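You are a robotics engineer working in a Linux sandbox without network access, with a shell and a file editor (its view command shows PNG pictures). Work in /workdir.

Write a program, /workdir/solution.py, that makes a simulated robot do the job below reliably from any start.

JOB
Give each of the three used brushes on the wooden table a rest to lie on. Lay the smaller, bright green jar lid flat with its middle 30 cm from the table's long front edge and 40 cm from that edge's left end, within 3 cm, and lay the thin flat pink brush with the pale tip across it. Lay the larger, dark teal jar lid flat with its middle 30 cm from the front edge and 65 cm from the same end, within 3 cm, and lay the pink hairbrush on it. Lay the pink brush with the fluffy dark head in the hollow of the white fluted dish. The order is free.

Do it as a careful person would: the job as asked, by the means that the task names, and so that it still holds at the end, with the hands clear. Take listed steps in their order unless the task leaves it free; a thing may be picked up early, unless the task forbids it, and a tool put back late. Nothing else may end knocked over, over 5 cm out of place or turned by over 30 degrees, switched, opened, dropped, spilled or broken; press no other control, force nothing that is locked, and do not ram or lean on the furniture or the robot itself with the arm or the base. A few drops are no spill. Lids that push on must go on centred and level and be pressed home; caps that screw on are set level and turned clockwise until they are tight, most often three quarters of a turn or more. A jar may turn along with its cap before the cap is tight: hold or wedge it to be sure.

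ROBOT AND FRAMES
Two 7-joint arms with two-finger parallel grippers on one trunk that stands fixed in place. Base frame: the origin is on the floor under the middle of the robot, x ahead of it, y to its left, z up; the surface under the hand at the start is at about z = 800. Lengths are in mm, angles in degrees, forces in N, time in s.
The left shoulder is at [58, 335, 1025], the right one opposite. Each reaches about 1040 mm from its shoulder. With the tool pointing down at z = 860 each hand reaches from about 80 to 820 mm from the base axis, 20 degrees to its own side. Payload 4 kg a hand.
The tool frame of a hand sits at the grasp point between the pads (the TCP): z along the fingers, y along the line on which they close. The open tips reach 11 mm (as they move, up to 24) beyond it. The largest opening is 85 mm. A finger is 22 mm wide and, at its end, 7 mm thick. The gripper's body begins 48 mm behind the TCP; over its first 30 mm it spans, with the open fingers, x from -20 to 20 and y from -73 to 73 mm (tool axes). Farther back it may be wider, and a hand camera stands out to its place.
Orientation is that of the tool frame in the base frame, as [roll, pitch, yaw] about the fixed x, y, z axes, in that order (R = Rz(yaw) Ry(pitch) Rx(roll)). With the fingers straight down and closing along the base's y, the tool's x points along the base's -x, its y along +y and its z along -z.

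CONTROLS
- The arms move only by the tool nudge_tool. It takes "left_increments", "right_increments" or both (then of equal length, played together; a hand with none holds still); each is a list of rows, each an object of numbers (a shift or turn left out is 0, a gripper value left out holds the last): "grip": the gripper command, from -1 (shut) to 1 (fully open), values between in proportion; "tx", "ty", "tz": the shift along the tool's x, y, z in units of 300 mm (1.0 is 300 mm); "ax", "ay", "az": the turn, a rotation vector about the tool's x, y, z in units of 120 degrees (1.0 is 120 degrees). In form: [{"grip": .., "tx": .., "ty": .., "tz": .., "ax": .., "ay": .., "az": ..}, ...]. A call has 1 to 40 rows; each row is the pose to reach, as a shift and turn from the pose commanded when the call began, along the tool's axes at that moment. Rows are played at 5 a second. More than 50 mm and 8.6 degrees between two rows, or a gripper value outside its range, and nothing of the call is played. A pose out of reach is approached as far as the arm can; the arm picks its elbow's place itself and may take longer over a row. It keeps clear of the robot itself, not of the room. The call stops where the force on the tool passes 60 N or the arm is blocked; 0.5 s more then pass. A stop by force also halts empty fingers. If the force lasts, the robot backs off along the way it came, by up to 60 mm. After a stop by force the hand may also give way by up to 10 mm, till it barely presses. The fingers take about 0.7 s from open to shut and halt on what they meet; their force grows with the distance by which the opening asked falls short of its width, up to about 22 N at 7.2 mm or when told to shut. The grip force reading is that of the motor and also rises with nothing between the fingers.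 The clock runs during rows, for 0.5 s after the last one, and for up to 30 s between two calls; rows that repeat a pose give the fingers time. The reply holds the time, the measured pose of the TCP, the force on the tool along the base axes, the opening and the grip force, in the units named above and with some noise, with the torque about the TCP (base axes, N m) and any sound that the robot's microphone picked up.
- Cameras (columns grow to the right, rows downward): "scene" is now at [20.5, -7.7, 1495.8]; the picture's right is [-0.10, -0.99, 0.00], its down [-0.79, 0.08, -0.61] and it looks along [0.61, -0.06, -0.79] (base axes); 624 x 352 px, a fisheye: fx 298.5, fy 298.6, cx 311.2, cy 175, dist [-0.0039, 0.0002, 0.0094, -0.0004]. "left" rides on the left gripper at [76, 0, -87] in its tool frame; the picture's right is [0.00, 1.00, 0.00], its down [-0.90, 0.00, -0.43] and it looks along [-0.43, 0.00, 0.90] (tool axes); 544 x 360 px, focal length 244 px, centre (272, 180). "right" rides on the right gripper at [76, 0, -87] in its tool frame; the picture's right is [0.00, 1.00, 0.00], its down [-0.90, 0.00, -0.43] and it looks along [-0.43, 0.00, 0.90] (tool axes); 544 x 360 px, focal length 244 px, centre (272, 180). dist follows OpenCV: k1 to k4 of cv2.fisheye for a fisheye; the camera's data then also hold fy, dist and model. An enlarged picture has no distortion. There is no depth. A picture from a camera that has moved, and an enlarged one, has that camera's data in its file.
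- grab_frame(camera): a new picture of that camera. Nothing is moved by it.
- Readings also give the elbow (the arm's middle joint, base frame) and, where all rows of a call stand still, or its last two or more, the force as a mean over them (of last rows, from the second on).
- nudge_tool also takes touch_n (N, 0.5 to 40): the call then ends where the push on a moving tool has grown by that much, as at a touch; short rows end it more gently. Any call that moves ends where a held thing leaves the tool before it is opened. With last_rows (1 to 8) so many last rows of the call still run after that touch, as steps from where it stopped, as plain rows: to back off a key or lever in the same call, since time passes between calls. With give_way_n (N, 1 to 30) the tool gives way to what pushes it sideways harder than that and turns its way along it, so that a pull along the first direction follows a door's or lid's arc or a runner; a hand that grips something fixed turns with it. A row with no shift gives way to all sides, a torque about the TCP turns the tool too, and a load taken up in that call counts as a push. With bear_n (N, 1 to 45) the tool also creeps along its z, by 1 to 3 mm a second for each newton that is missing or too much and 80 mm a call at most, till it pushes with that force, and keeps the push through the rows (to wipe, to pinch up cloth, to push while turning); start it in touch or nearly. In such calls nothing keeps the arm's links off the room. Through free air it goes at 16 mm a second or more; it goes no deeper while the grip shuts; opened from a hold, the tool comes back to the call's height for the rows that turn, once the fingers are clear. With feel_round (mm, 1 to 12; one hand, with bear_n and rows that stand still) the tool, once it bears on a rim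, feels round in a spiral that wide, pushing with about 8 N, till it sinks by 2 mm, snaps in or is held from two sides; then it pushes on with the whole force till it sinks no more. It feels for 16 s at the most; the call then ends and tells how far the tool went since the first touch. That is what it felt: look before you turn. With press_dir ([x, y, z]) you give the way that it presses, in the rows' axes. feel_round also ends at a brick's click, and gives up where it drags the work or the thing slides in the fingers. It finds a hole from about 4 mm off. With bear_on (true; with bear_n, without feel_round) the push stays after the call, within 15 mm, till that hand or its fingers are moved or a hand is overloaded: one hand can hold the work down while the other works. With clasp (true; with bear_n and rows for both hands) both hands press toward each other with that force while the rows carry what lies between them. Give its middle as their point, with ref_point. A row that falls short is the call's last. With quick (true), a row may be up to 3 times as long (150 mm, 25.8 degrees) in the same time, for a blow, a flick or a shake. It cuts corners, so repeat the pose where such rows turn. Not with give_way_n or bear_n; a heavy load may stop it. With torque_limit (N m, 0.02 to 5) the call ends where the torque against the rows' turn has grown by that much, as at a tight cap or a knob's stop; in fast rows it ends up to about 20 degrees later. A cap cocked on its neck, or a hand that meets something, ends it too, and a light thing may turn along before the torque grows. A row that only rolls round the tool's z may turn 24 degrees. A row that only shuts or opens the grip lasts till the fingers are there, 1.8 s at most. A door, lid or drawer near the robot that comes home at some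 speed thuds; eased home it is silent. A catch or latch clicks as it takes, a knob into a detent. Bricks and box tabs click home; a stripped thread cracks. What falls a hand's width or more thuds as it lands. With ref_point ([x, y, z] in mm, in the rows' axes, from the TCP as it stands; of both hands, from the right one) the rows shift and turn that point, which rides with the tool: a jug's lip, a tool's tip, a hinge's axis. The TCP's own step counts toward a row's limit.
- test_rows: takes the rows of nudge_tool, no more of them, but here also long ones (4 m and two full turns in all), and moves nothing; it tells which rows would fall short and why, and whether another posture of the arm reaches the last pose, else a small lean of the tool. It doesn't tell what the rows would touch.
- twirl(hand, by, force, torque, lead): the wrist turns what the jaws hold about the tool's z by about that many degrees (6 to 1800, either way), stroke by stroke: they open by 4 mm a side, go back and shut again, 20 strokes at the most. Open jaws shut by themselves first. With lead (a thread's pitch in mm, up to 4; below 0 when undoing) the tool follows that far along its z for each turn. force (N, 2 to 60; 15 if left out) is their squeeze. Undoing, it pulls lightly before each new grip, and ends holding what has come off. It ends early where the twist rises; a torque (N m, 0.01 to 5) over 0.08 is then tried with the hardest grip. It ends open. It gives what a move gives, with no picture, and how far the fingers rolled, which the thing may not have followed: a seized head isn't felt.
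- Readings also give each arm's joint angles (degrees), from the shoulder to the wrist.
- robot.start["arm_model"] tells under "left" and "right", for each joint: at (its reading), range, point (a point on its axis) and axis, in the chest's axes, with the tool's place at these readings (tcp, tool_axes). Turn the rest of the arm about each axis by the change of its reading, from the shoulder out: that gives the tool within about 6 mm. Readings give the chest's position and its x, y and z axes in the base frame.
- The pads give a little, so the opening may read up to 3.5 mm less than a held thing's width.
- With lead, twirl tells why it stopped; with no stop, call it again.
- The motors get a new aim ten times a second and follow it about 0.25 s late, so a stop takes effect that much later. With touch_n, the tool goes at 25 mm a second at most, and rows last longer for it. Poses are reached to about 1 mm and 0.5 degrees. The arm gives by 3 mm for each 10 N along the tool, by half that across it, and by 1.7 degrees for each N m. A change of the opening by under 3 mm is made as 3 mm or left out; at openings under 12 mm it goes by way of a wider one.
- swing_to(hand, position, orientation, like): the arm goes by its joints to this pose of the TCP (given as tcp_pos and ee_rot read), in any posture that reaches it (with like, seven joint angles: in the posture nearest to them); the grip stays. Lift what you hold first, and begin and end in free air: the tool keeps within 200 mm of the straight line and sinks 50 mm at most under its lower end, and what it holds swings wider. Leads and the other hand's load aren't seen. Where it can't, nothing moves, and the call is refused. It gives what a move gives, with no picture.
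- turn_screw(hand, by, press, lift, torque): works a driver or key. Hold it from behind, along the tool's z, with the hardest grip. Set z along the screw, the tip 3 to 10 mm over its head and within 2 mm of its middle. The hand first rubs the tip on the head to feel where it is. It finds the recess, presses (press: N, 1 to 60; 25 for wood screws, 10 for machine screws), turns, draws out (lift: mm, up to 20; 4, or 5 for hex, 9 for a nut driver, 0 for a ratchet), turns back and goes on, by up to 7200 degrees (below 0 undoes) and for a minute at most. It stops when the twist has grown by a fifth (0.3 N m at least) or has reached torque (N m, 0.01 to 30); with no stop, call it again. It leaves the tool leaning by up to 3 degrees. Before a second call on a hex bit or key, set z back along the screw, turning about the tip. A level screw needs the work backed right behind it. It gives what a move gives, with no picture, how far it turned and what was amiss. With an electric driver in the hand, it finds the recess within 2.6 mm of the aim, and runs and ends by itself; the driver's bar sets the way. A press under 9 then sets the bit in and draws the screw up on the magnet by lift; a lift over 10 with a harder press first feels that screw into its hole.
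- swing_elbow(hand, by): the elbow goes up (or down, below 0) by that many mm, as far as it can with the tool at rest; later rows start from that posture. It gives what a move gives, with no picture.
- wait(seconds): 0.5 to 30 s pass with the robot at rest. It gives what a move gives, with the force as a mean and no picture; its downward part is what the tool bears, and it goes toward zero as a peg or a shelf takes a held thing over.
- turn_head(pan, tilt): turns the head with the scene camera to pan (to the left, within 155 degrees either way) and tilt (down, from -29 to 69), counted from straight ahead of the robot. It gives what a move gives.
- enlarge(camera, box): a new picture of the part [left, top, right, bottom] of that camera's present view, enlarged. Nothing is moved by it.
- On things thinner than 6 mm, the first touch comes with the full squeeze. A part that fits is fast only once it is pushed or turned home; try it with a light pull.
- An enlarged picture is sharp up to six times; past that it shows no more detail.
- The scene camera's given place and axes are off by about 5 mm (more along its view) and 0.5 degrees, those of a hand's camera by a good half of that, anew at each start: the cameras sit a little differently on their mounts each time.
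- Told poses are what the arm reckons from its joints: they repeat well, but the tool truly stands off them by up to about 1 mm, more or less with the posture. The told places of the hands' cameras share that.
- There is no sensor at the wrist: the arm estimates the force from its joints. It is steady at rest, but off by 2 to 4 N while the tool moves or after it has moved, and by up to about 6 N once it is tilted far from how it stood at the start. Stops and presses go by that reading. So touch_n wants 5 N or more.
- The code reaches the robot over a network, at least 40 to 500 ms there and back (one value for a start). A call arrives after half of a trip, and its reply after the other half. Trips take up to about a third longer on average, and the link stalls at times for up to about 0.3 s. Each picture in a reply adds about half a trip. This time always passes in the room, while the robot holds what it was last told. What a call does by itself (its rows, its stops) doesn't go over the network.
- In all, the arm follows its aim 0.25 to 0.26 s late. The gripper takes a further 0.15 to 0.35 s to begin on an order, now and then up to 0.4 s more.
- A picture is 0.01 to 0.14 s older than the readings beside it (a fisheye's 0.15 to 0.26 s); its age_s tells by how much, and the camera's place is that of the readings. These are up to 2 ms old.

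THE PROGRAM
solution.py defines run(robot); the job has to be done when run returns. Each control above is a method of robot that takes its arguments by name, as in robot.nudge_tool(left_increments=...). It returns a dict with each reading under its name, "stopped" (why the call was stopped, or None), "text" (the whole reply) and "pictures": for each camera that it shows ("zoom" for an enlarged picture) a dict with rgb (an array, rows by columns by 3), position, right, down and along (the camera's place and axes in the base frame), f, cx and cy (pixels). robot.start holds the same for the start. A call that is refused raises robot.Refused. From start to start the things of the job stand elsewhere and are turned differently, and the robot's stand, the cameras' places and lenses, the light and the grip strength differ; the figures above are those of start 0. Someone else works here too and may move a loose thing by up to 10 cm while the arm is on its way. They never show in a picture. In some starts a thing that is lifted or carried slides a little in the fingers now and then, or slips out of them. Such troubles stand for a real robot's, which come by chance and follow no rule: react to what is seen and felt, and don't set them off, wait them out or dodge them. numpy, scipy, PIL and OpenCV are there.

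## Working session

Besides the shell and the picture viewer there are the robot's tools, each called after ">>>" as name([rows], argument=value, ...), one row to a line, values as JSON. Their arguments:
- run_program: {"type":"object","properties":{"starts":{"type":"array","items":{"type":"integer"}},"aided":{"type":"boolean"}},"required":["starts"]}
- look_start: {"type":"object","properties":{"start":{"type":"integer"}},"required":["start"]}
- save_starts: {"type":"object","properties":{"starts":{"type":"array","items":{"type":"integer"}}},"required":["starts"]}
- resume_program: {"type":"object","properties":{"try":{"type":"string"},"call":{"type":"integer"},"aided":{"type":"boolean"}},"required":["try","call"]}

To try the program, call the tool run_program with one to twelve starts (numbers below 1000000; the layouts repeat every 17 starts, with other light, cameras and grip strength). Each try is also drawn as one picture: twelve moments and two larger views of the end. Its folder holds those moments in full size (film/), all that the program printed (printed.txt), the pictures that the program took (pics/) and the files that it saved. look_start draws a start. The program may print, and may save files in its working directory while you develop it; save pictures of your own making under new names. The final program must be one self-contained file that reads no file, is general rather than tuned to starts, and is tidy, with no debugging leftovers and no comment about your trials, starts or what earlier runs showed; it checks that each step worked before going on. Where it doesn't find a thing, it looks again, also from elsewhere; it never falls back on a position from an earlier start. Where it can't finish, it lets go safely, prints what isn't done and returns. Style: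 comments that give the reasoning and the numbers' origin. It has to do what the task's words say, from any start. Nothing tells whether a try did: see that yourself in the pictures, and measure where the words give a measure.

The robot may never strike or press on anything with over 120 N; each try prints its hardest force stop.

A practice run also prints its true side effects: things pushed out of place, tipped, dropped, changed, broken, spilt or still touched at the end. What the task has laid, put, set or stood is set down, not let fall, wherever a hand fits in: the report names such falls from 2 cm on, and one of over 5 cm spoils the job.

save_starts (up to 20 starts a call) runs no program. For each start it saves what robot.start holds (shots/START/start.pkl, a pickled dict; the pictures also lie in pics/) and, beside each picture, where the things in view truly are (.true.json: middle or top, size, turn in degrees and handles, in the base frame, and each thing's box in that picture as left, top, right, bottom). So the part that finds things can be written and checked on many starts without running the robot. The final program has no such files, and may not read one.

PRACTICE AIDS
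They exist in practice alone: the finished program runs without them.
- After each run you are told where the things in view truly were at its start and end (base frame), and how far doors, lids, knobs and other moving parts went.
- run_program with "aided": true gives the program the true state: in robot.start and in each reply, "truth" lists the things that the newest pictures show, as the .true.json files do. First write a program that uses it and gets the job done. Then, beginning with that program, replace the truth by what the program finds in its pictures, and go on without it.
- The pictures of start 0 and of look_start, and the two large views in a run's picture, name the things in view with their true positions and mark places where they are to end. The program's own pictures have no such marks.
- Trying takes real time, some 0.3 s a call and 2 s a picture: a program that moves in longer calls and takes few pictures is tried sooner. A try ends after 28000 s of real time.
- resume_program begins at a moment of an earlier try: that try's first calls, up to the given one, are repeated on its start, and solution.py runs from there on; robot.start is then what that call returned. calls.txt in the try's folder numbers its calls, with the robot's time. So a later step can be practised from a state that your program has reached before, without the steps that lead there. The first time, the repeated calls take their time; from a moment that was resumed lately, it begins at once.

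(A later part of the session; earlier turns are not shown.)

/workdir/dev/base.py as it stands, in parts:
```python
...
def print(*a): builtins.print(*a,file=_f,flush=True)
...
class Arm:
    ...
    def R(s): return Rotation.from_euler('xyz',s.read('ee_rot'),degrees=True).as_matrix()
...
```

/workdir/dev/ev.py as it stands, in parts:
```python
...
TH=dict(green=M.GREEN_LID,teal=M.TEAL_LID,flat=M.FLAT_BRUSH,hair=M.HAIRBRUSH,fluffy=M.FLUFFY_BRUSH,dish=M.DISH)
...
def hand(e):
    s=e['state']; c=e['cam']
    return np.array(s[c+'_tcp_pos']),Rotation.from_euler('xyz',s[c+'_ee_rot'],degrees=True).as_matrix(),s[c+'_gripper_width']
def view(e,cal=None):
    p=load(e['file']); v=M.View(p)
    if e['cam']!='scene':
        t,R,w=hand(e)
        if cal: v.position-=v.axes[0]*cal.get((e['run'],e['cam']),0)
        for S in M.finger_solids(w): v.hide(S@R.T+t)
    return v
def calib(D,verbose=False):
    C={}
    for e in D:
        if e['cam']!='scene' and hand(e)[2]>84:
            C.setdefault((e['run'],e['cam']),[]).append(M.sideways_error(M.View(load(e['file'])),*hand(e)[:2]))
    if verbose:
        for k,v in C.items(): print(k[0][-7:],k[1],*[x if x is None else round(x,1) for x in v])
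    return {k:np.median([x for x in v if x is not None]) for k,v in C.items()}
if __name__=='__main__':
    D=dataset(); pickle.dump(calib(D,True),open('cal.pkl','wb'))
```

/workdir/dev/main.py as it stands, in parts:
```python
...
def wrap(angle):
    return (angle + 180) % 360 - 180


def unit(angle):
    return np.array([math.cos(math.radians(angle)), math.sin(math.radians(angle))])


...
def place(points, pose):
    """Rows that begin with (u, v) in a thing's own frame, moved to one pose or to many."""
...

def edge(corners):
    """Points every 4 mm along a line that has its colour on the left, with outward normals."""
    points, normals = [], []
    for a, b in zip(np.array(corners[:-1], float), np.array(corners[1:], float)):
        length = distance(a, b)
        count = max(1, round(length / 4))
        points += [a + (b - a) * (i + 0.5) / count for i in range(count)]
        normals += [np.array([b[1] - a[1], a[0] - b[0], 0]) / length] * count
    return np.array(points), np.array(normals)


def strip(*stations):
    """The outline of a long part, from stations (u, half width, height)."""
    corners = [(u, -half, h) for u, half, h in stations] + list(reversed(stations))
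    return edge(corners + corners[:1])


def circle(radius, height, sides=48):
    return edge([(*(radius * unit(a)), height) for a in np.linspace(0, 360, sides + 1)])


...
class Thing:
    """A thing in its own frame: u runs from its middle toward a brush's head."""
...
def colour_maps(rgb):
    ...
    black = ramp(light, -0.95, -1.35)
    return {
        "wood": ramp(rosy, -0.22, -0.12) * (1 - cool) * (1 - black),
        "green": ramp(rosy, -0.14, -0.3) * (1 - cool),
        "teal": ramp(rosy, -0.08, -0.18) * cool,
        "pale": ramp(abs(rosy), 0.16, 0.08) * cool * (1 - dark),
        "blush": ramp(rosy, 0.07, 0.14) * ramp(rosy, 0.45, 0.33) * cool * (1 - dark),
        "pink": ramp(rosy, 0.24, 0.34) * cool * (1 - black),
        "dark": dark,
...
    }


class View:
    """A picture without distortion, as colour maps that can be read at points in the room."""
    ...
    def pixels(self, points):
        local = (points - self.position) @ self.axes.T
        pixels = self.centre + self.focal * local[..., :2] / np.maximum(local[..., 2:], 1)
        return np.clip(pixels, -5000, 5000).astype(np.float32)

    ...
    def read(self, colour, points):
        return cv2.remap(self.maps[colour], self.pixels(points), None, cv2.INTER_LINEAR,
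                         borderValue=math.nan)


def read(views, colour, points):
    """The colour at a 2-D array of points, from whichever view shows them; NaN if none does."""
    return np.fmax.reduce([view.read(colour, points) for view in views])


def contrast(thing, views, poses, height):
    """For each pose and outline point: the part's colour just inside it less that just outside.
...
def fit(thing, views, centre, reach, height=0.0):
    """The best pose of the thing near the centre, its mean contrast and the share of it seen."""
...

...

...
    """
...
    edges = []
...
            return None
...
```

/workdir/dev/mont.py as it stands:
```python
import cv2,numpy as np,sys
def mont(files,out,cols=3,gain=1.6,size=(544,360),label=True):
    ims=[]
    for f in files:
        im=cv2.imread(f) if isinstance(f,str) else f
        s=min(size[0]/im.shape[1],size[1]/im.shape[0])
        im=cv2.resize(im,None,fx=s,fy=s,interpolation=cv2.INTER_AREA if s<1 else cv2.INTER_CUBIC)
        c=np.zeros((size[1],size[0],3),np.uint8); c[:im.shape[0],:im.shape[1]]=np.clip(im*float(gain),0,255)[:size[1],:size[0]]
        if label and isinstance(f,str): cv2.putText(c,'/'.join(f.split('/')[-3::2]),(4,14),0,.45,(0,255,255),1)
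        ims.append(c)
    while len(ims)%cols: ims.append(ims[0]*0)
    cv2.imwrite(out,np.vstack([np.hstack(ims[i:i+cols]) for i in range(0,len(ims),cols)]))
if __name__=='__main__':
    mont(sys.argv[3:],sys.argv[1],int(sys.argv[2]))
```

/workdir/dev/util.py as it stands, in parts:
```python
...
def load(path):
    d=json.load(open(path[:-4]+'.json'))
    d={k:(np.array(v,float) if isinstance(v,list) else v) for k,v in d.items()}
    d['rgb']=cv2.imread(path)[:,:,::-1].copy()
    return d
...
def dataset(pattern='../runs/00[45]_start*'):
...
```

View /workdir/pics/m1.png

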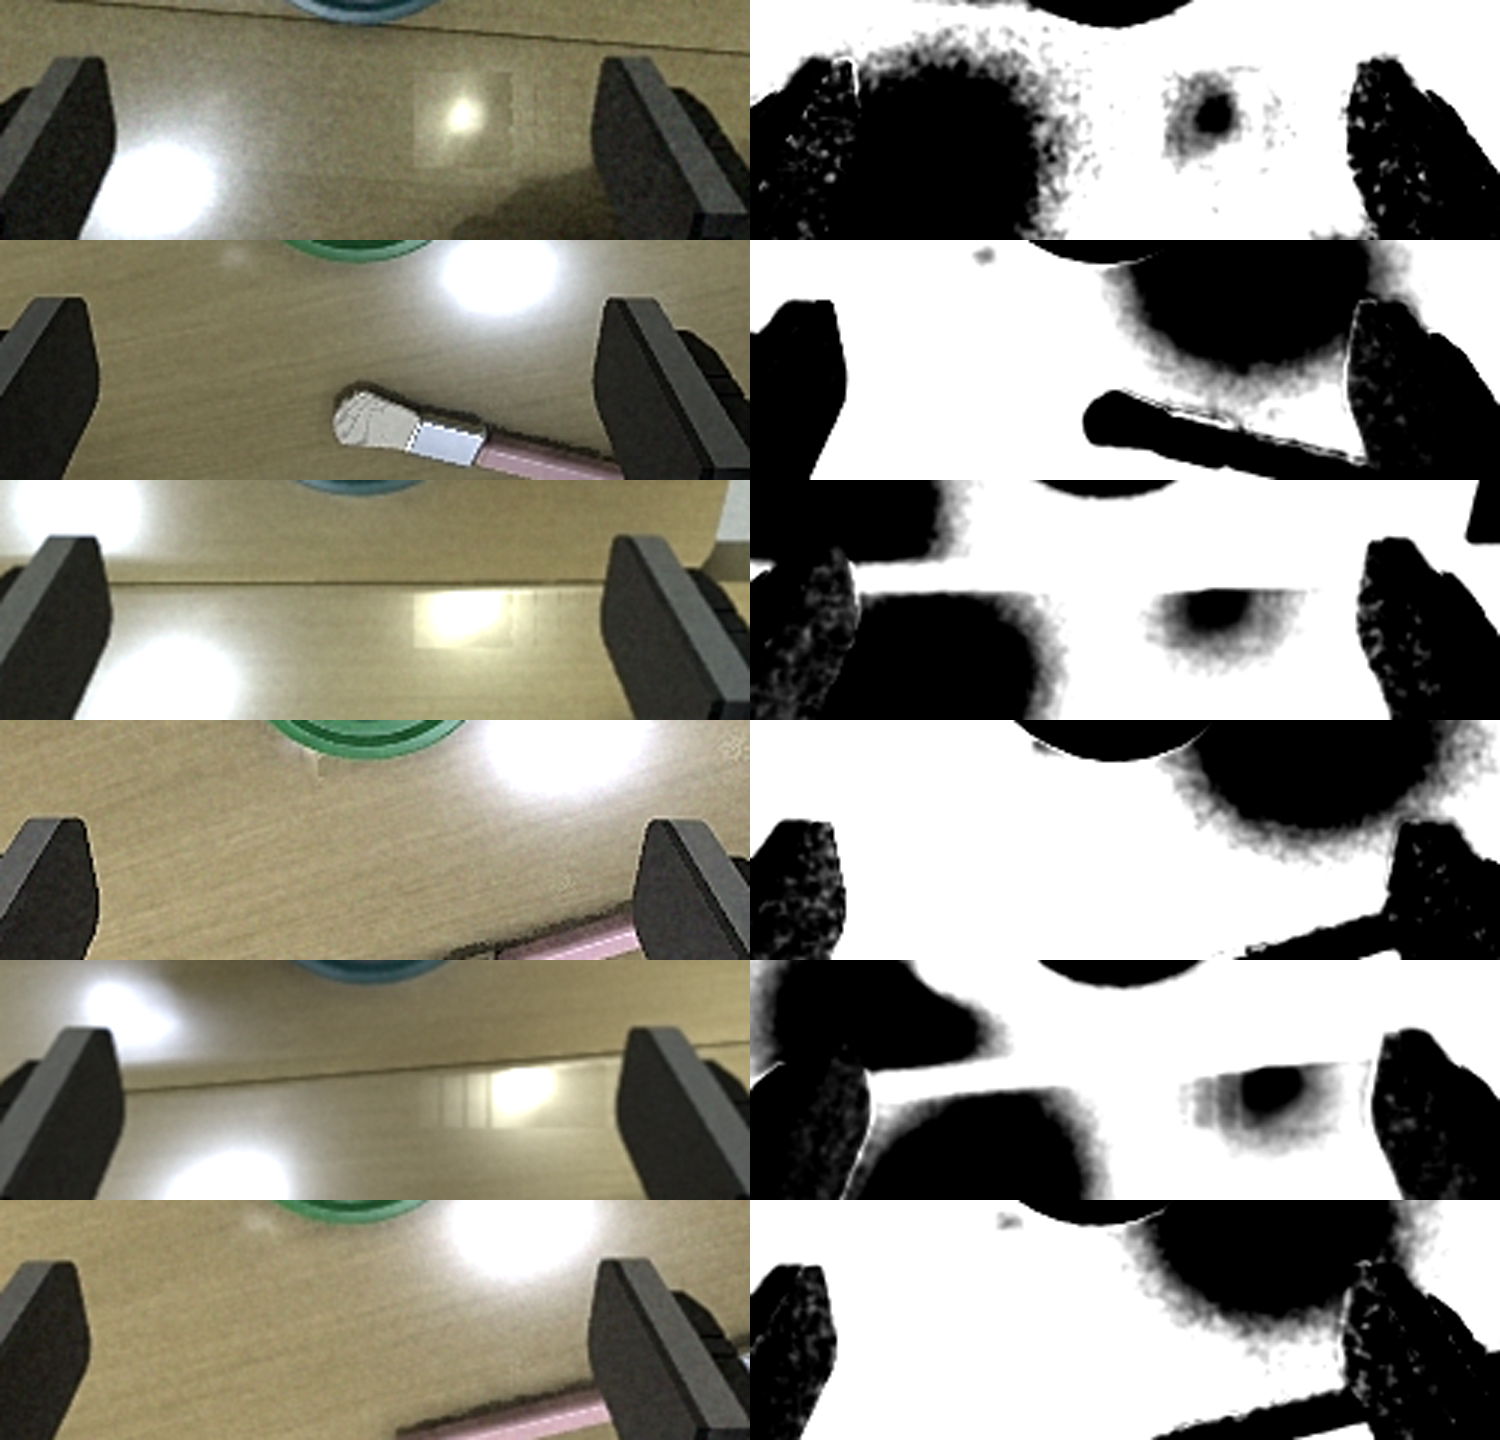

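```bash
cd /workdir/dev && python3 - <<'EOF'
s=open('main.py').read()
i=s.index('def gap_middle')
s=s[:i]+'''def sideways_error(view, tcp, axes):
    """How far along the tool's y the wide open fingers seem to stand off their true place.

    A hand's camera may be 4 mm off, and a lid leaves the fingers only 6.5 mm a side. The inner
    edges of the dark pads are a mark whose place is known. None if they do not stand out.
    """
    shifts = np.arange(-10, 10.1, 0.25)
    edges = []
    for side in (1, -1):
        probes = np.array([[(x, side * 42.5 + s, 8) for s in shifts] for x in range(-6, 7, 2)])
        profile = view.read("light", tcp + probes @ axes.T).mean(axis=0)
        darkening = side * (profile[:-8] - profile[8:])
        if darkening.max() < 0.4:
            return None
        edges.append(shifts[darkening.argmax() + 4])
    return np.mean(edges) if abs(edges[0] - edges[1]) < 8 else None
'''
s=s.replace('''        "dark": dark,
''','''        "dark": dark,
        "light": light,
''')
open('main.py','w').write(s)
s=open('ev.py').read()
s=s.replace("M.gap_middle(load(e['file'])['rgb'])","M.sideways_error(M.View(load(e['file'])),*hand(e)[:2])").replace("(np.median([x for x in v if x is not None])-271.5)*121/244","np.median([x for x in v if x is not None])")
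s=s.replace("print(k,v)","print(k[0][-7:],k[1],*[x if x is None else round(x,1) for x in v])").replace("print({k:round(v,1) for k,v in calib(D,True).items()})","pickle.dump(calib(D,True),open('cal.pkl','wb'))")
open('ev.py','w').write(s)
EOF
python3 ev.py
```

```text
_start0 left None 1.9 2.0 2.1 1.4 2.8
_start0 right 1.8 1.4 1.4 1.9 1.5 0.8 0.9 1.2 0.8
_start1 left None 0.2 0.1 -4.9 0.4 0.8
_start1 right 1.1 0.8 0.5 1.2 0.2 0.1 0.5 0.1 -0.4
start11 left None -1.0 -0.9 -0.8 -0.6 -1.0
start11 right -1.4 -1.0 None -0.9 -2.1 -1.9 -1.8 -2.0 -2.5
start12 left None 0.9 0.5 0.6 0.2 1.1
start12 right 1.0 0.9 None 0.8 1.9 1.2 1.5 0.8 0.6
start14 left None 0.8 0.6 1.1 0.8 0.1 0.6
start14 right 0.4 0.5 0.4 0.2 -0.6 0.0 -0.1 0.1 -0.6
start16 left None 1.4 1.8 1.5 1.4 2.5
start16 right -2.0 -1.8 -2.4 -2.0 -3.8 -2.9 -2.8 -2.4 -2.2
_start2 left None -3.0 -3.0 -3.1 -3.0 None 0.0
_start2 right 1.4 1.6 1.6 1.5 0.4 1.0 0.9 1.1 0.0
_start3 left -5.4 -4.0 -3.8 -3.4 -3.8 -5.0
_start3 right -1.1 -1.2 -1.5 -1.0 -0.1 -0.4 0.0 0.0 -0.4
_start4 left -1.9 0.8 1.0 -2.8 1.0 0.5
_start4 right -0.9 -0.9 -0.9 -0.8 0.4 0.5 0.4 0.5 0.2
_start5 left None 1.2 1.0 1.1 1.8 -0.4
_start5 right -3.4 -2.4 -2.5 -2.4 -2.9 -2.6 -2.5 -2.6 -2.1
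_start6 left None -2.4 -2.5 -2.5 -2.2 None
_start6 right -0.4 -0.4 -0.2 0.1 0.9 0.4 0.4 0.5 0.8 -0.1 1.0
_start7 left -3.6 -3.0 -3.1 -3.2 -3.0 None
_start7 right -1.8 -1.9 None -1.6 -1.9 -2.0 -2.2 -2.0 -2.0
_start8 left -1.9 0.2 0.1 -4.5 0.2 1.0
_start8 right 1.4 0.9 None 1.1 None 1.4 1.4 1.4 1.6
_start9 left None -0.1 0.0 0.4 -0.1 -0.2
_start9 right -3.0 -3.1 -2.9 -3.2 -3.6 -3.8 -4.2 -3.8 -4.1
```

```bash
cd /workdir/dev && cat > ev2.py <<'EOF'
from ev import *
import collections
D=dataset(); cal=pickle.load(open('cal.pkl','rb')); rs=np.random.RandomState(0)
Rz=collections.defaultdict(list); t0=time.time(); rows=[]
for e in D:
    if e['cam']=='scene' or e['tag']=='corner': continue
    kind,n=e['tag'].split()
    if kind in('near','down'): continue
    v=view(e,cal); t,R,w=hand(e)
    names=[n]+([{'hair':'teal','flat':'green','fluffy':'dish'}[n]] if kind in('left','over') and n in('hair','flat','fluffy') else [])
    for m in names:
        if m not in e['truth']: continue
        T=e['truth'][m]; c=np.array(T['centre'][:2]); h=max(0,T['foot_top_z'][0]-800+(2 if m=='hair' else 0))
        held=kind in('lifted','over') and m==n
        pose,q,seen=M.fit(TH[m],[v],c+rs.uniform(-1,1,2)*(10 if held else 60),30 if held else 130,h)
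        d=R[:2,:2].T@(pose[:2]-c); da=0 if m in('green','teal','dish') else M.wrap(pose[2]-T['yaw'])
        du=(pose[:2]-c)@M.unit(T['yaw'])
        Rz[kind+' '+n+' '+m].append((d[0] if m in('green','teal','dish') else du,d[1],da,q,seen)); rows.append((e['file'],kind,m,d.round(1),round(da,1),round(q,2),round(seen,2),T['tilt']))
print('time',time.time()-t0,len(rows))
np.set_printoptions(precision=2,suppress=True,linewidth=200)
for k,a in sorted(Rz.items()):
    a=np.array(a); print('%-20s'%k,len(a),*['%s %s'%(l,np.percentile(a[:,i],[0,50,100]).round(1 if i<3 else 2)) for i,l in enumerate(('du','dy','da','q','seen'))])
for r in rows:
    if np.linalg.norm(r[3])>9 or abs(r[4])>4: print(*r)
EOF
python3 ev2.py
```

```text
time 24.366905212402344 437
around flat flat     14 du [-3.7 -0.1 14.1] dy [-1.8  0.5  2. ] da [-0.6 -0.1  0.8] q [0.86 0.93 0.99] seen [1. 1. 1.]
around fluffy fluffy 14 du [-61.5  -2.    6.5] dy [-1.1 -0.1  0.9] da [ -1.2  -0.1 179. ] q [0.61 0.8  0.9 ] seen [0.59 0.77 1.  ]
around green green   14 du [-17.8  -1.6   0.9] dy [-1.2  0.1  0.9] da [0. 0. 0.] q [0.51 0.74 0.87] seen [0.98 1.   1.  ]
around hair hair     14 du [-107.5   -1.2    3.3] dy [-1.7 -0.8  3.3] da [-177.    -0.1    0.8] q [0.41 0.63 0.74] seen [0.21 0.73 0.81]
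around teal teal     14 du [-5.7 -1.5  2.6] dy [-1.2 -0.1  1.8] da [0. 0. 0.] q [0.64 0.81 0.99] seen [1. 1. 1.]
hover flat flat      16 du [-3.3  0.1  9.1] dy [-1.   0.2  1.8] da [-0.8  0.2  0.4] q [0.81 0.98 1.  ] seen [1. 1. 1.]
hover fluffy fluffy  14 du [-7.5 -0.3  5.3] dy [-1.  -0.3  0.5] da [-0.9 -0.2  0.5] q [0.7  0.76 0.84] seen [1. 1. 1.]
hover green green    14 du [-6.8 -0.2  2.1] dy [-1.5 -0.8  0.4] da [0. 0. 0.] q [0.73 0.81 0.84] seen [1. 1. 1.]
hover hair hair      15 du [-7.  -1.3  4.8] dy [-1.3 -1.   1.7] da [-0.3  0.1  0.5] q [0.61 0.7  0.83] seen [0.89 0.9  1.  ]
hover teal teal      14 du [-3.1 -0.3  3.7] dy [-1.2  0.3  1.3] da [0. 0. 0.] q [0.63 0.87 0.96] seen [1. 1. 1.]
left flat flat       14 du [-3.3 -0.1  9.9] dy [-1.8  0.4  2.1] da [-0.7  0.1  0.4] q [0.93 0.98 0.99] seen [1. 1. 1.]
left flat green      14 du [-4.5 -0.8  3.4] dy [-1.1  0.6  2.3] da [0. 0. 0.] q [0.63 0.83 0.84] seen [0.98 1.   1.  ]
left fluffy dish     14 du [-16.3  -1.3   2.7] dy [-11.4  -0.4  29.1] da [0. 0. 0.] q [0.15 0.37 0.58] seen [0.53 0.55 0.59]
left fluffy fluffy   14 du [-7.2 -0.   4.8] dy [-1.2  0.2  0.7] da [-1.8  0.3  1.2] q [0.65 0.73 0.82] seen [1. 1. 1.]
left green green     14 du [-6.7 -0.   2.7] dy [-1.7 -0.7  0.7] da [0. 0. 0.] q [0.75 0.82 0.83] seen [1. 1. 1.]
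left hair hair       14 du [-6.  -1.9  3.7] dy [-2.2 -1.   1.8] da [-0.5  0.3  0.8] q [0.65 0.73 0.88] seen [0.35 0.9  1.  ]
left hair teal       14 du [-15.5  -0.8  26. ] dy [-28.3  -0.3  67. ] da [0. 0. 0.] q [0.02 0.33 1.  ] seen [0.75 1.   1.  ]
left teal teal       14 du [-3.   0.   3.9] dy [-1.1  0.5  1.5] da [0. 0. 0.] q [0.62 0.84 0.91] seen [1. 1. 1.]
lifted flat flat     14 du [-2.9 -0.6 12.9] dy [-1.7  0.3  3.1] da [-1.3  0.1  1.2] q [0.72 0.91 0.98] seen [0.43 0.54 0.62]
lifted fluffy fluffy 14 du [-9.2 -1.8  8.4] dy [-1.9 -0.5  1.3] da [-2.7 -0.9  1.5] q [0.56 0.82 0.85] seen [0.43 0.49 0.62]
lifted green green   14 du [-17.   -2.1   0.9] dy [-0.7  0.1  1. ] da [0. 0. 0.] q [0.56 0.77 0.96] seen [0.71 0.73 0.77]
lifted hair hair     14 du [-3.5  0.7  4.4] dy [-1.4 -0.3  1.5] da [-0.7  0.1  1. ] q [0.46 0.63 0.72] seen [0.44 0.52 0.7 ]
lifted teal teal     14 du [-5.2 -0.7  2.9] dy [-1.1  0.2  2.6] da [0. 0. 0.] q [0.65 0.82 0.96] seen [0.71 0.74 0.77]
over flat flat       14 du [-2.8  0.6 13.9] dy [-2.1  1.1  2.4] da [-0.7  0.5  1.8] q [0.86 0.9  0.99] seen [0.42 0.58 0.61]
over flat green      14 du [-3.7 -0.6  4.5] dy [-1.7  0.4  1.4] da [0. 0. 0.] q [0.68 0.78 0.82] seen [0.69 0.71 0.75]
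over fluffy dish     14 du [-21.3  -0.1   3.5] dy [-53.4  -3.1  10.8] da [0. 0. 0.] q [-0.    0.4   0.46] seen [0.41 0.49 0.5 ]
over fluffy fluffy   14 du [-9.2 -1.9  8.5] dy [-2.7 -0.7  1.2] da [-2.5 -0.9  0.8] q [0.68 0.8  0.85] seen [0.42 0.48 0.62]
over green green     14 du [-17.3  -1.2   2.5] dy [-1.4 -0.3  1. ] da [0. 0. 0.] q [0.48 0.79 0.91] seen [0.71 0.73 0.77]
over hair hair       14 du [-8.   0.7  4. ] dy [-1.9 -0.3  1.7] da [-0.9  0.1  1. ] q [0.46 0.67 0.73] seen [0.29 0.51 0.7 ]
over hair teal       14 du [-13.7  -1.5  10.3] dy [-16.   -0.6  34.1] da [0. 0. 0.] q [0.   0.35 0.97] seen [0.27 0.92 0.98]
over teal teal       14 du [-5.2 -1.2  2.8] dy [-1.1  0.3  2.5] da [0. 0. 0.] q [0.65 0.86 0.96] seen [0.69 0.75 0.77]
../runs/004_start0/pics/073_right.png over dish [ 1.4 10.8] 0 0.39 0.48 0
../runs/004_start0/pics/080_right.png left dish [-11.1 -11.4] 0 0.28 0.56 0
../runs/004_start1/pics/050_right.png over teal [10.3 -8.9] 0 0.0 0.9 0
../runs/004_start1/pics/095_left.png lifted green [-9.2 -0.7] 0 0.57 0.71 1
../runs/005_start11/pics/079_right.png left dish [-6.8 -8.3] 0 0.38 0.56 0
../runs/005_start12/pics/053_right.png over teal [ -1.4 -16. ] 0 0.0 0.81 0
../runs/005_start12/pics/061_right.png left teal [ 26.  -28.3] 0 0.02 1.0 0
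../runs/005_start12/pics/072_right.png lifted fluffy [-9.2  1.3] 1.5 0.75 0.59 0
../runs/005_start12/pics/076_right.png over fluffy [-9.2  1.2] 0.8 0.7 0.6 0
../runs/005_start12/pics/076_right.png over dish [-21.3 -53.4] 0 -0.0 0.43 0
../runs/005_start12/pics/083_right.png left dish [-16.3  29.1] 0 0.15 0.59 0
../runs/005_start14/pics/080_right.png left dish [-6.  -7.8] 0 0.37 0.55 0
../runs/005_start16/pics/066_right.png around fluffy [61.5  0.2] 179.0 0.9 0.59 0
../runs/005_start16/pics/074_right.png over dish [-17.8 -45.3] 0 0.04 0.41 0
../runs/005_start3/pics/043_right.png around hair [-107.6    3.3] -177.0 0.57 0.21 3
../runs/005_start3/pics/050_right.png over teal [-13.   -0.7] 0 0.0 0.75 0
../runs/005_start3/pics/058_right.png left teal [-7.6 67. ] 0 0.04 0.9 0
../runs/005_start4/pics/050_right.png over teal [-13.7  34.1] 0 0.01 0.77 0
../runs/005_start4/pics/058_right.png left teal [-15.5  64.6] 0 0.08 0.88 0
../runs/005_start8/pics/092_left.png around green [-17.8  -0.6] 0 0.51 1.0 0
../runs/005_start8/pics/095_left.png lifted green [-17.    0.1] 0 0.63 0.77 0
../runs/005_start8/pics/099_left.png over green [-17.3   1. ] 0 0.48 0.77 0
../runs/005_start8/pics/108_left.png hover flat [-9.1  1.8] -0.8 0.95 1.0 0
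../runs/005_start8/pics/113_left.png around flat [-14.1   1.4] -0.4 0.91 1.0 0
../runs/005_start8/pics/116_left.png lifted flat [-12.9   1.1] 0.2 0.84 0.43 0
../runs/005_start8/pics/120_left.png over flat [-13.9   1.1] -0.7 0.87 0.42 0
../runs/005_start8/pics/127_left.png left flat [-9.9  2.1] -0.7 0.93 1.0 0
```

```bash
cd /workdir && python3 dev/mont.py pics/m1.png 3 runs/005_start12/pics/061_right.png runs/005_start3/pics/058_right.png runs/005_start4/pics/058_right.png runs/005_start12/pics/076_right.png runs/005_start12/pics/083_right.png runs/005_start16/pics/074_right.png runs/005_start16/pics/066_right.png runs/005_start3/pics/043_right.png runs/005_start8/pics/092_left.png
```

```text
(no output)
```

View /workdir/pics/m1.png

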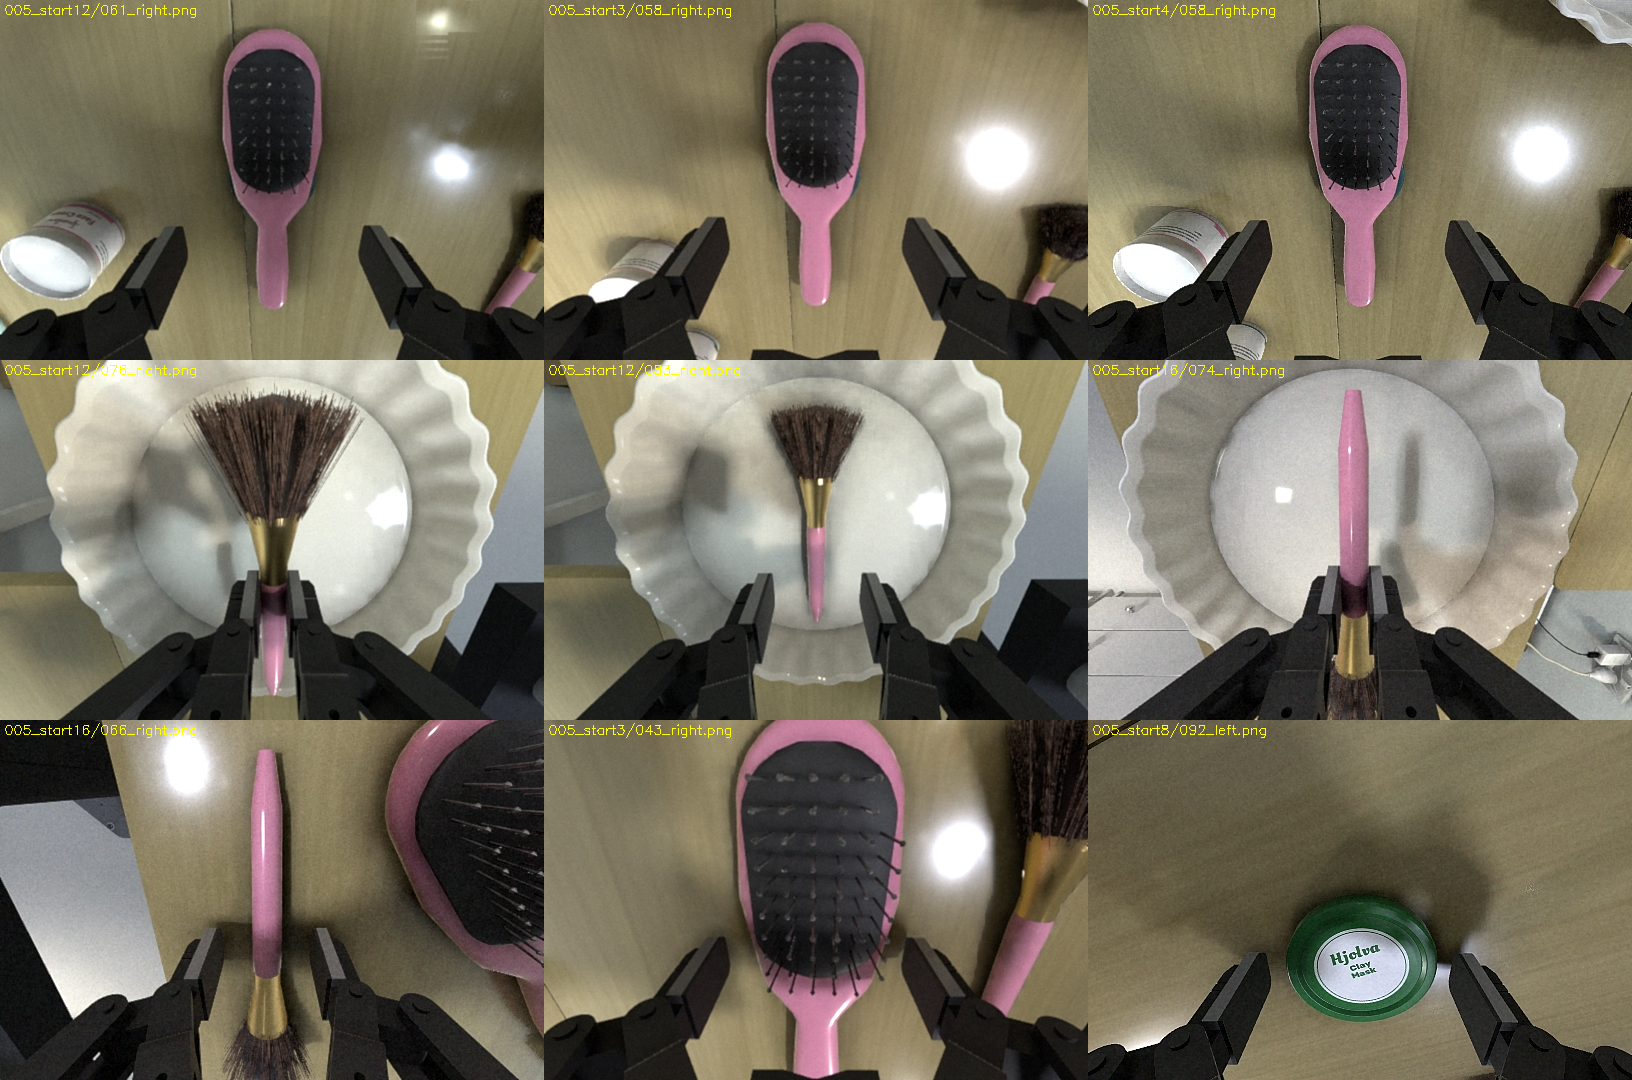

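```bash
cd /workdir/dev && python3 - <<'EOF'
s=open('main.py').read()
i=s.index('def sideways_error')
s=s[:i]+'''def mount_error(view, tcp, axes):
    """By how much (tool frame) the wide open fingertips seem to stand off their true place.

    A hand's camera may sit several mm off, and a lid leaves the fingers only 6.5 mm a side.
    The outline of the dark fingertips is a mark whose place is known. None if it is not clear.
    """
    points, normals = edge([(10, 50, 8), (10, 42.5, 8), (-8, 42.5, 8)], pitch=1.5)
    points, normals = (np.vstack([rows, rows * (1, -1, 1)]) for rows in (points, normals))
    best = np.zeros(3)
    for step, count in ((1.0, 12), (0.25, 4)):
        shifts = best + step * np.array(list(itertools.product(range(-count, count + 1), repeat=3)))
        beside, finger = (view.read("light", tcp + (points + off * normals + shifts[:, None]) @ axes.T)
                          for off in (-0.7, 0.7))
        drop = np.clip(beside - finger, 0, 0.8)
        index = drop.mean(axis=1).argmax()
        best = shifts[index]
    return best if np.percentile(drop[index], 15) > 0.2 else None
'''
s=s.replace('def edge(corners):\n    """Points every 4 mm along','def edge(corners, pitch=4):\n    """Points along').replace('round(length / 4)','round(length / pitch)')
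open('main.py','w').write(s)
s=open('ev.py').read()
s=s.replace("M.sideways_error","M.mount_error").replace("np.median([x for x in v if x is not None])","np.median([x for x in v if x is not None],axis=0)")
s=s.replace("*[x if x is None else round(x,1) for x in v])","sum(x is None for x in v),len(v),np.median([x for x in v if x is not None],axis=0).round(1),np.ptp([x for x in v if x is not None],axis=0).round(1))")
s=s.replace("v.position-=v.axes[0]*cal.get((e['run'],e['cam']),0)","v.position-=R@cal.get((e['run'],e['cam']),np.zeros(3))")
s=s.replace("pickle.dump(calib(D,True),open('cal.pkl','wb'))","c=calib(D,True); pickle.dump(c,open('cal.pkl','wb')); print(np.mean(list(c.values()),0),np.std(list(c.values()),0))")
open('ev.py','w').write(s)
EOF
time python3 ev.py
```

```text
_start0 left 2 6 [-1.6  2.   1.8] [0.8 1.2 0.8]
_start0 right 1 9 [ 1.9  1.1 -2.5] [1.2 1.2 1. ]
_start1 left 2 6 [-1.   0.4 -2.1] [0.  0.5 0.5]
_start1 right 1 9 [0.9 0.4 3.9] [1.  1.5 1. ]
start11 left 2 6 [-2.  -0.9  2.6] [0.8 0.2 0.5]
start11 right 1 9 [-1.5 -1.9  1. ] [0.8 1.8 1. ]
start12 left 2 6 [ 0.5  0.8 -0.6] [1.8 1.  1.2]
start12 right 1 9 [-2.6  1.  -0.8] [1.2 1.5 1. ]
start14 left 2 7 [-2.5  0.8  1.5] [1.5 0.8 0.8]
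start14 right 1 9 [-0.6  0.   1.5] [2.2 1.2 0.8]
start16 left 2 6 [-3.4  1.6  2.1] [1. 1. 1.]
start16 right 1 9 [ 1.  -2.2 -1.2] [2.  1.8 1.2]
_start2 left 4 7 [-0.8 -3.   2.2] [0.5 0.  0.5]
_start2 right 1 9 [-4.1  1.   1.5] [1.  1.5 1. ]
_start3 left 1 6 [-1.2 -4.   2.5] [0.5 1.8 0.5]
_start3 right 1 9 [ 0.9 -0.4  0.2] [2.  1.5 1.8]
_start4 left 2 6 [-2.8  0.9 -1.9] [1.5 0.5 0.5]
_start4 right 1 9 [ 0.   0.2 -0.4] [1.  1.5 1.2]
_start5 left 2 6 [ 0.4  1.1 -0.4] [1.  2.  0.2]
_start5 right 1 9 [-5.2 -2.8  8.8] [1.2 1.  0.8]
_start6 left 3 6 [ 3.8 -2.2 -4. ] [0.5 0.5 0.5]
_start6 right 1 11 [1.  0.2 1.6] [1.2 1.2 1. ]
_start7 left 2 6 [-1.6 -3.2  3.9] [1.8 1.  0.5]
_start7 right 1 9 [-3.  -2.1  6.2] [1.5 0.5 1.5]
_start8 left 2 6 [-3.9  0.2 -6.5] [1.5 0.8 1.2]
_start8 right 2 9 [-4.5  1.5  4.2] [1.5 0.8 1. ]
_start9 left 2 6 [-1.2  0.  -1.1] [1.2 0.2 1. ]
_start9 right 1 9 [-3.8 -3.8  3.9] [0.5 1.2 0.8]
[-1.32589286 -0.47321429  1.        ] [2.10344617 1.75011388 3.06805255]
real	0m21.149s
user	0m20.012s
sys	0m1.952s
```

```bash
cd /workdir/dev && sed -i 's/edge(\[(10, 50, 8), (10, 42.5, 8), (-8, 42.5, 8)\], pitch=1.5)/edge([(9, 50, 9), (9, 42.7, 9), (-9, 42.7, 9)], pitch=1.5)/' main.py && python3 ev.py | tail -1 && python3 ev2.py | cut -c1-150 | head -34
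```

```text
[-0.62053571 -0.45982143  0.39285714] [2.10136067 1.77471501 3.08685908]
time 23.022454261779785 437
around flat flat     14 du [-1.6 -0.4  3.3] dy [-1.5  0.2  2.1] da [-0.8 -0.1  0.8] q [0.85 0.96 0.98] seen [1. 1. 1.]
around fluffy fluffy 14 du [-61.7  -2.6   7.4] dy [-0.8 -0.1  0.4] da [ -1.1  -0.3 179. ] q [0.63 0.8  0.88] seen [0.59 0.76 1.  ]
around green green   14 du [-3.  -2.3 -1.5] dy [-1.1 -0.   0.8] da [0. 0. 0.] q [0.71 0.76 0.77] seen [0.98 1.   1.  ]
around hair hair     14 du [-7.1 -4.7  1.6] dy [-1.5 -0.5  1.3] da [-0.6 -0.2  0.6] q [0.4  0.63 0.73] seen [0.66 0.74 0.85]
around teal teal     14 du [-2.5 -1.7 -0. ] dy [-1.5  0.3  2.1] da [0. 0. 0.] q [0.76 0.82 0.94] seen [0.98 1.   1.  ]
hover flat flat      16 du [-1.4  0.1  2.2] dy [-1.   0.1  1.9] da [-0.9  0.1  0.4] q [0.86 0.99 0.99] seen [1. 1. 1.]
hover fluffy fluffy  14 du [-6.9 -0.1  2.1] dy [-1.3 -0.3  0.6] da [-1.9 -0.1  0.8] q [0.72 0.77 0.83] seen [1. 1. 1.]
hover green green    14 du [-1.   0.4  1.2] dy [-1.2 -0.6  0.2] da [0. 0. 0.] q [0.77 0.82 0.85] seen [1. 1. 1.]
hover hair hair      15 du [-5.9 -3.6  1.2] dy [-1.3 -0.8  1.5] da [-0.2  0.2  0.5] q [0.67 0.71 0.79] seen [0.89 0.9  1.  ]
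hover teal teal      14 du [-1.   0.3  1.3] dy [-1.2  0.2  1.6] da [0. 0. 0.] q [0.84 0.88 0.96] seen [1. 1. 1.]
left flat flat       14 du [-1.6  0.1  3.5] dy [-1.8  0.2  1.8] da [-0.6  0.1  0.5] q [0.97 0.98 0.98] seen [1. 1. 1.]
left flat green      14 du [-3.2 -0.6  1.4] dy [-1.6  0.5  2.3] da [0. 0. 0.] q [0.82 0.83 0.85] seen [0.98 1.   1.  ]
left fluffy dish     14 du [-83.1  -0.7   1.9] dy [-88.3  -0.7   8. ] da [0. 0. 0.] q [-0.02  0.36  0.38] seen [0.36 0.55 0.59]
left fluffy fluffy   14 du [-6.3  0.2  3.5] dy [-1.2  0.1  1. ] da [-1.8  0.2  1.3] q [0.65 0.74 0.8 ] seen [1. 1. 1.]
left green green     14 du [-0.8  0.7  2.2] dy [-0.9 -0.7  0.3] da [0. 0. 0.] q [0.79 0.82 0.83] seen [1. 1. 1.]
left hair hair       14 du [-5.3 -3.3  2.2] dy [-1.7 -0.8  1.6] da [-0.4  0.3  0.8] q [0.63 0.73 0.91] seen [0.35 0.9  1.  ]
left hair teal       14 du [-32.5  -0.8   1.7] dy [-63.1  -0.4  66.2] da [0. 0. 0.] q [0.01 0.34 1.  ] seen [0.75 1.   1.  ]
left teal teal       14 du [-1.1  0.5  1.9] dy [-0.8  0.4  1.8] da [0. 0. 0.] q [0.81 0.86 0.89] seen [1. 1. 1.]
lifted flat flat     14 du [-2.  -0.3  3.2] dy [-1.5 -0.5  2.9] da [-1.8 -0.   1.5] q [0.68 0.92 0.97] seen [0.48 0.55 0.61]
lifted fluffy fluffy 14 du [-7.6 -2.9  1.3] dy [-1.7 -0.3  1.4] da [-2.8 -0.6  1.6] q [0.54 0.82 0.85] seen [0.46 0.49 0.6 ]
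lifted green green   14 du [-4.2 -2.2 -0.8] dy [-1.4  0.1  0.8] da [0. 0. 0.] q [0.68 0.76 0.8 ] seen [0.71 0.73 0.75]
lifted hair hair     14 du [-1.2  0.3  3.8] dy [-1.2 -0.4  1.6] da [-0.6  0.1  0.9] q [0.44 0.66 0.77] seen [0.38 0.51 0.72]
lifted teal teal     14 du [-2.1 -1.1  0.1] dy [-1.1  1.   2.9] da [0. 0. 0.] q [0.79 0.84 0.9 ] seen [0.73 0.75 0.77]
over flat flat       14 du [-1.9  0.6  4.4] dy [-2.9  0.9  2.6] da [-0.9  0.1  1.3] q [0.86 0.92 0.98] seen [0.47 0.58 0.61]
over flat green      14 du [-2.6 -0.1  2.7] dy [-1.2  0.4  2. ] da [0. 0. 0.] q [0.77 0.8  0.82] seen [0.69 0.71 0.75]
over fluffy dish     14 du [-21.   -0.7   1.1] dy [-43.3   6.   63.9] da [0. 0. 0.] q [0.01 0.37 0.45] seen [0.31 0.48 0.53]
over fluffy fluffy   14 du [-15.6  -7.5   0.1] dy [-1.8 -0.2  1.1] da [-2.2 -0.8  0.6] q [0.66 0.74 0.83] seen [0.47 0.51 0.61]
over green green     14 du [-3.9 -1.6 -0.3] dy [-1.9 -0.7  1. ] da [0. 0. 0.] q [0.67 0.78 0.83] seen [0.71 0.73 0.75]
over hair hair       14 du [-6.  -0.3  2.4] dy [-1.9 -0.7  1.4] da [-1.   0.1  0.9] q [0.52 0.65 0.78] seen [0.28 0.52 0.73]
over hair teal       14 du [-14.7  -0.7  11.7] dy [-17.4  -0.3  24.5] da [0. 0. 0.] q [0.   0.36 1.  ] seen [0.27 0.92 1.  ]
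over teal teal       14 du [-2.7 -1.4 -0.3] dy [-1.2  0.3  1.6] da [0. 0. 0.] q [0.82 0.89 0.94] seen [0.73 0.74 0.75]
../runs/004_start1/pics/058_right.png left teal [-21.4 -63.1] 0 0.02 0.83 0
../runs/005_start11/pics/079_right.png left dish [-6.3 -8.8] 0 0.37 0.56 0
```

```bash
cd /workdir/dev && cat > opt.py <<'EOF'
from ev import *
D=dataset(); cal=pickle.load(open('cal.pkl','rb'))
def data(n,kinds,tagname=None):
    out=[]
    for e in D:
        if e['cam']=='scene' or e['tag']=='corner': continue
        k,m=e['tag'].split()
        if k in kinds and m==(tagname or n) and n in e['truth'] and e['truth'][n]['tilt']<5:
            T=e['truth'][n]; v=view(e,cal); v.maps={c:v.maps[c] for c in ('pink','dark','blush','pale','green','teal')}
            out.append((v,np.array([[*T['centre'][:2],T['yaw']]]),max(0,T['foot_top_z'][0]-800+(2 if n=='hair' else 0))))
    return out
def q(X,col,outl):
    t=M.Thing('',[(col,outl)]); return np.nanmean(np.concatenate([M.contrast(t,[v],p,h)[0] for v,p,h in X]))
def opt(X,col,st,mk,lock=()):
    st=np.array(st,float); best=q(X,col,mk(st)); b0=best
    for step in (2,2,1,1):
        for idx in np.ndindex(st.shape):
            if idx in lock: continue
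            for d in (step,-step):
                s=st.copy(); s[idx]+=d
                if s.ndim==2 and (s[:,1].min()<2 or np.diff(s[:,0]).min()<3 or s[:,2].min()<2): continue
                v=q(X,col,mk(s))
                if v>best+3e-4: best,st=v,s; break
    print(col,round(b0,2),round(best,2),st.tolist())
S=lambda s:M.strip(*map(tuple,s))
X=data('hair',('hover','around','left'))
opt(X,'pink',[(-117, 4, 10), (-110, 12, 10), (-70, 14.5, 10), (-20, 12, 10), (8, 27, 10),(52, 33, 10), (92, 29, 10), (108, 19, 10), (117, 6, 10)],S)
opt(X,'dark',[(20, 12, 23), (32, 24, 23), (60, 26, 23), (94, 23, 23), (106, 10, 23)],S)
X=data('fluffy',('hover','around','left'))
opt(X,'pink',[(-86, 3, 8), (-65, 7, 8), (11, 7.5, 10)],S)
opt(X,'dark',[(51, 13, 15), (84, 26, 15), (93, 12, 15)],S)
X=data('green',('hover','around','left')); opt(X,'green',[36,6],lambda s:M.circle(*s))
X=data('teal',('hover','around','left')); opt(X,'teal',[36,6],lambda s:M.circle(*s))
X=data('dish',('over','left','down'),'fluffy'); opt(X,'pale',[124,44],lambda s:M.circle(*s))
from mont import mont
ims=[]
for v,p,h in X[::4][:9]:
    im=cv2.cvtColor((np.nan_to_num(v.maps['pale'],nan=.5)*255).astype(np.uint8),cv2.COLOR_GRAY2BGR)
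    for u in v.pixels(M.place(M.circle(124,44)[0],p[0])+(0,0,800)): cv2.circle(im,tuple(int(a) for a in u),2,(0,0,255),-1)
    ims.append(im)
mont(ims,'../pics/m1.png',3,gain=1)
EOF
time python3 opt.py
```

```text
pink 0.57 0.74 [[-119.0, 4.0, 12.0], [-108.0, 14.0, 10.0], [-70.0, 14.5, 13.0], [-20.0, 11.0, 12.0], [7.0, 29.0, 8.0], [55.0, 35.0, 10.0], [96.0, 31.0, 12.0], [110.0, 20.0, 15.0], [119.0, 5.0, 12.0]]
dark 0.65 0.8 [[16.0, 13.0, 18.0], [30.0, 24.0, 22.0], [59.0, 26.0, 24.0], [92.0, 24.0, 22.0], [107.0, 11.0, 19.0]]
pink 0.85 0.94 [[-86.0, 3.0, 6.0], [-65.0, 6.0, 8.0], [10.0, 6.5, 16.0]]
dark 0.35 0.55 [[48.0, 16.0, 21.0], [78.0, 24.0, 10.0], [93.0, 8.0, 16.0]]
green 0.76 0.77 [36.0, 8.0]
teal 0.8 0.8 [36.0, 7.0]
pale 0.02 0.58 [127.0, 48.0]
real	0m5.588s
user	0m5.206s
sys	0m0.546s
```

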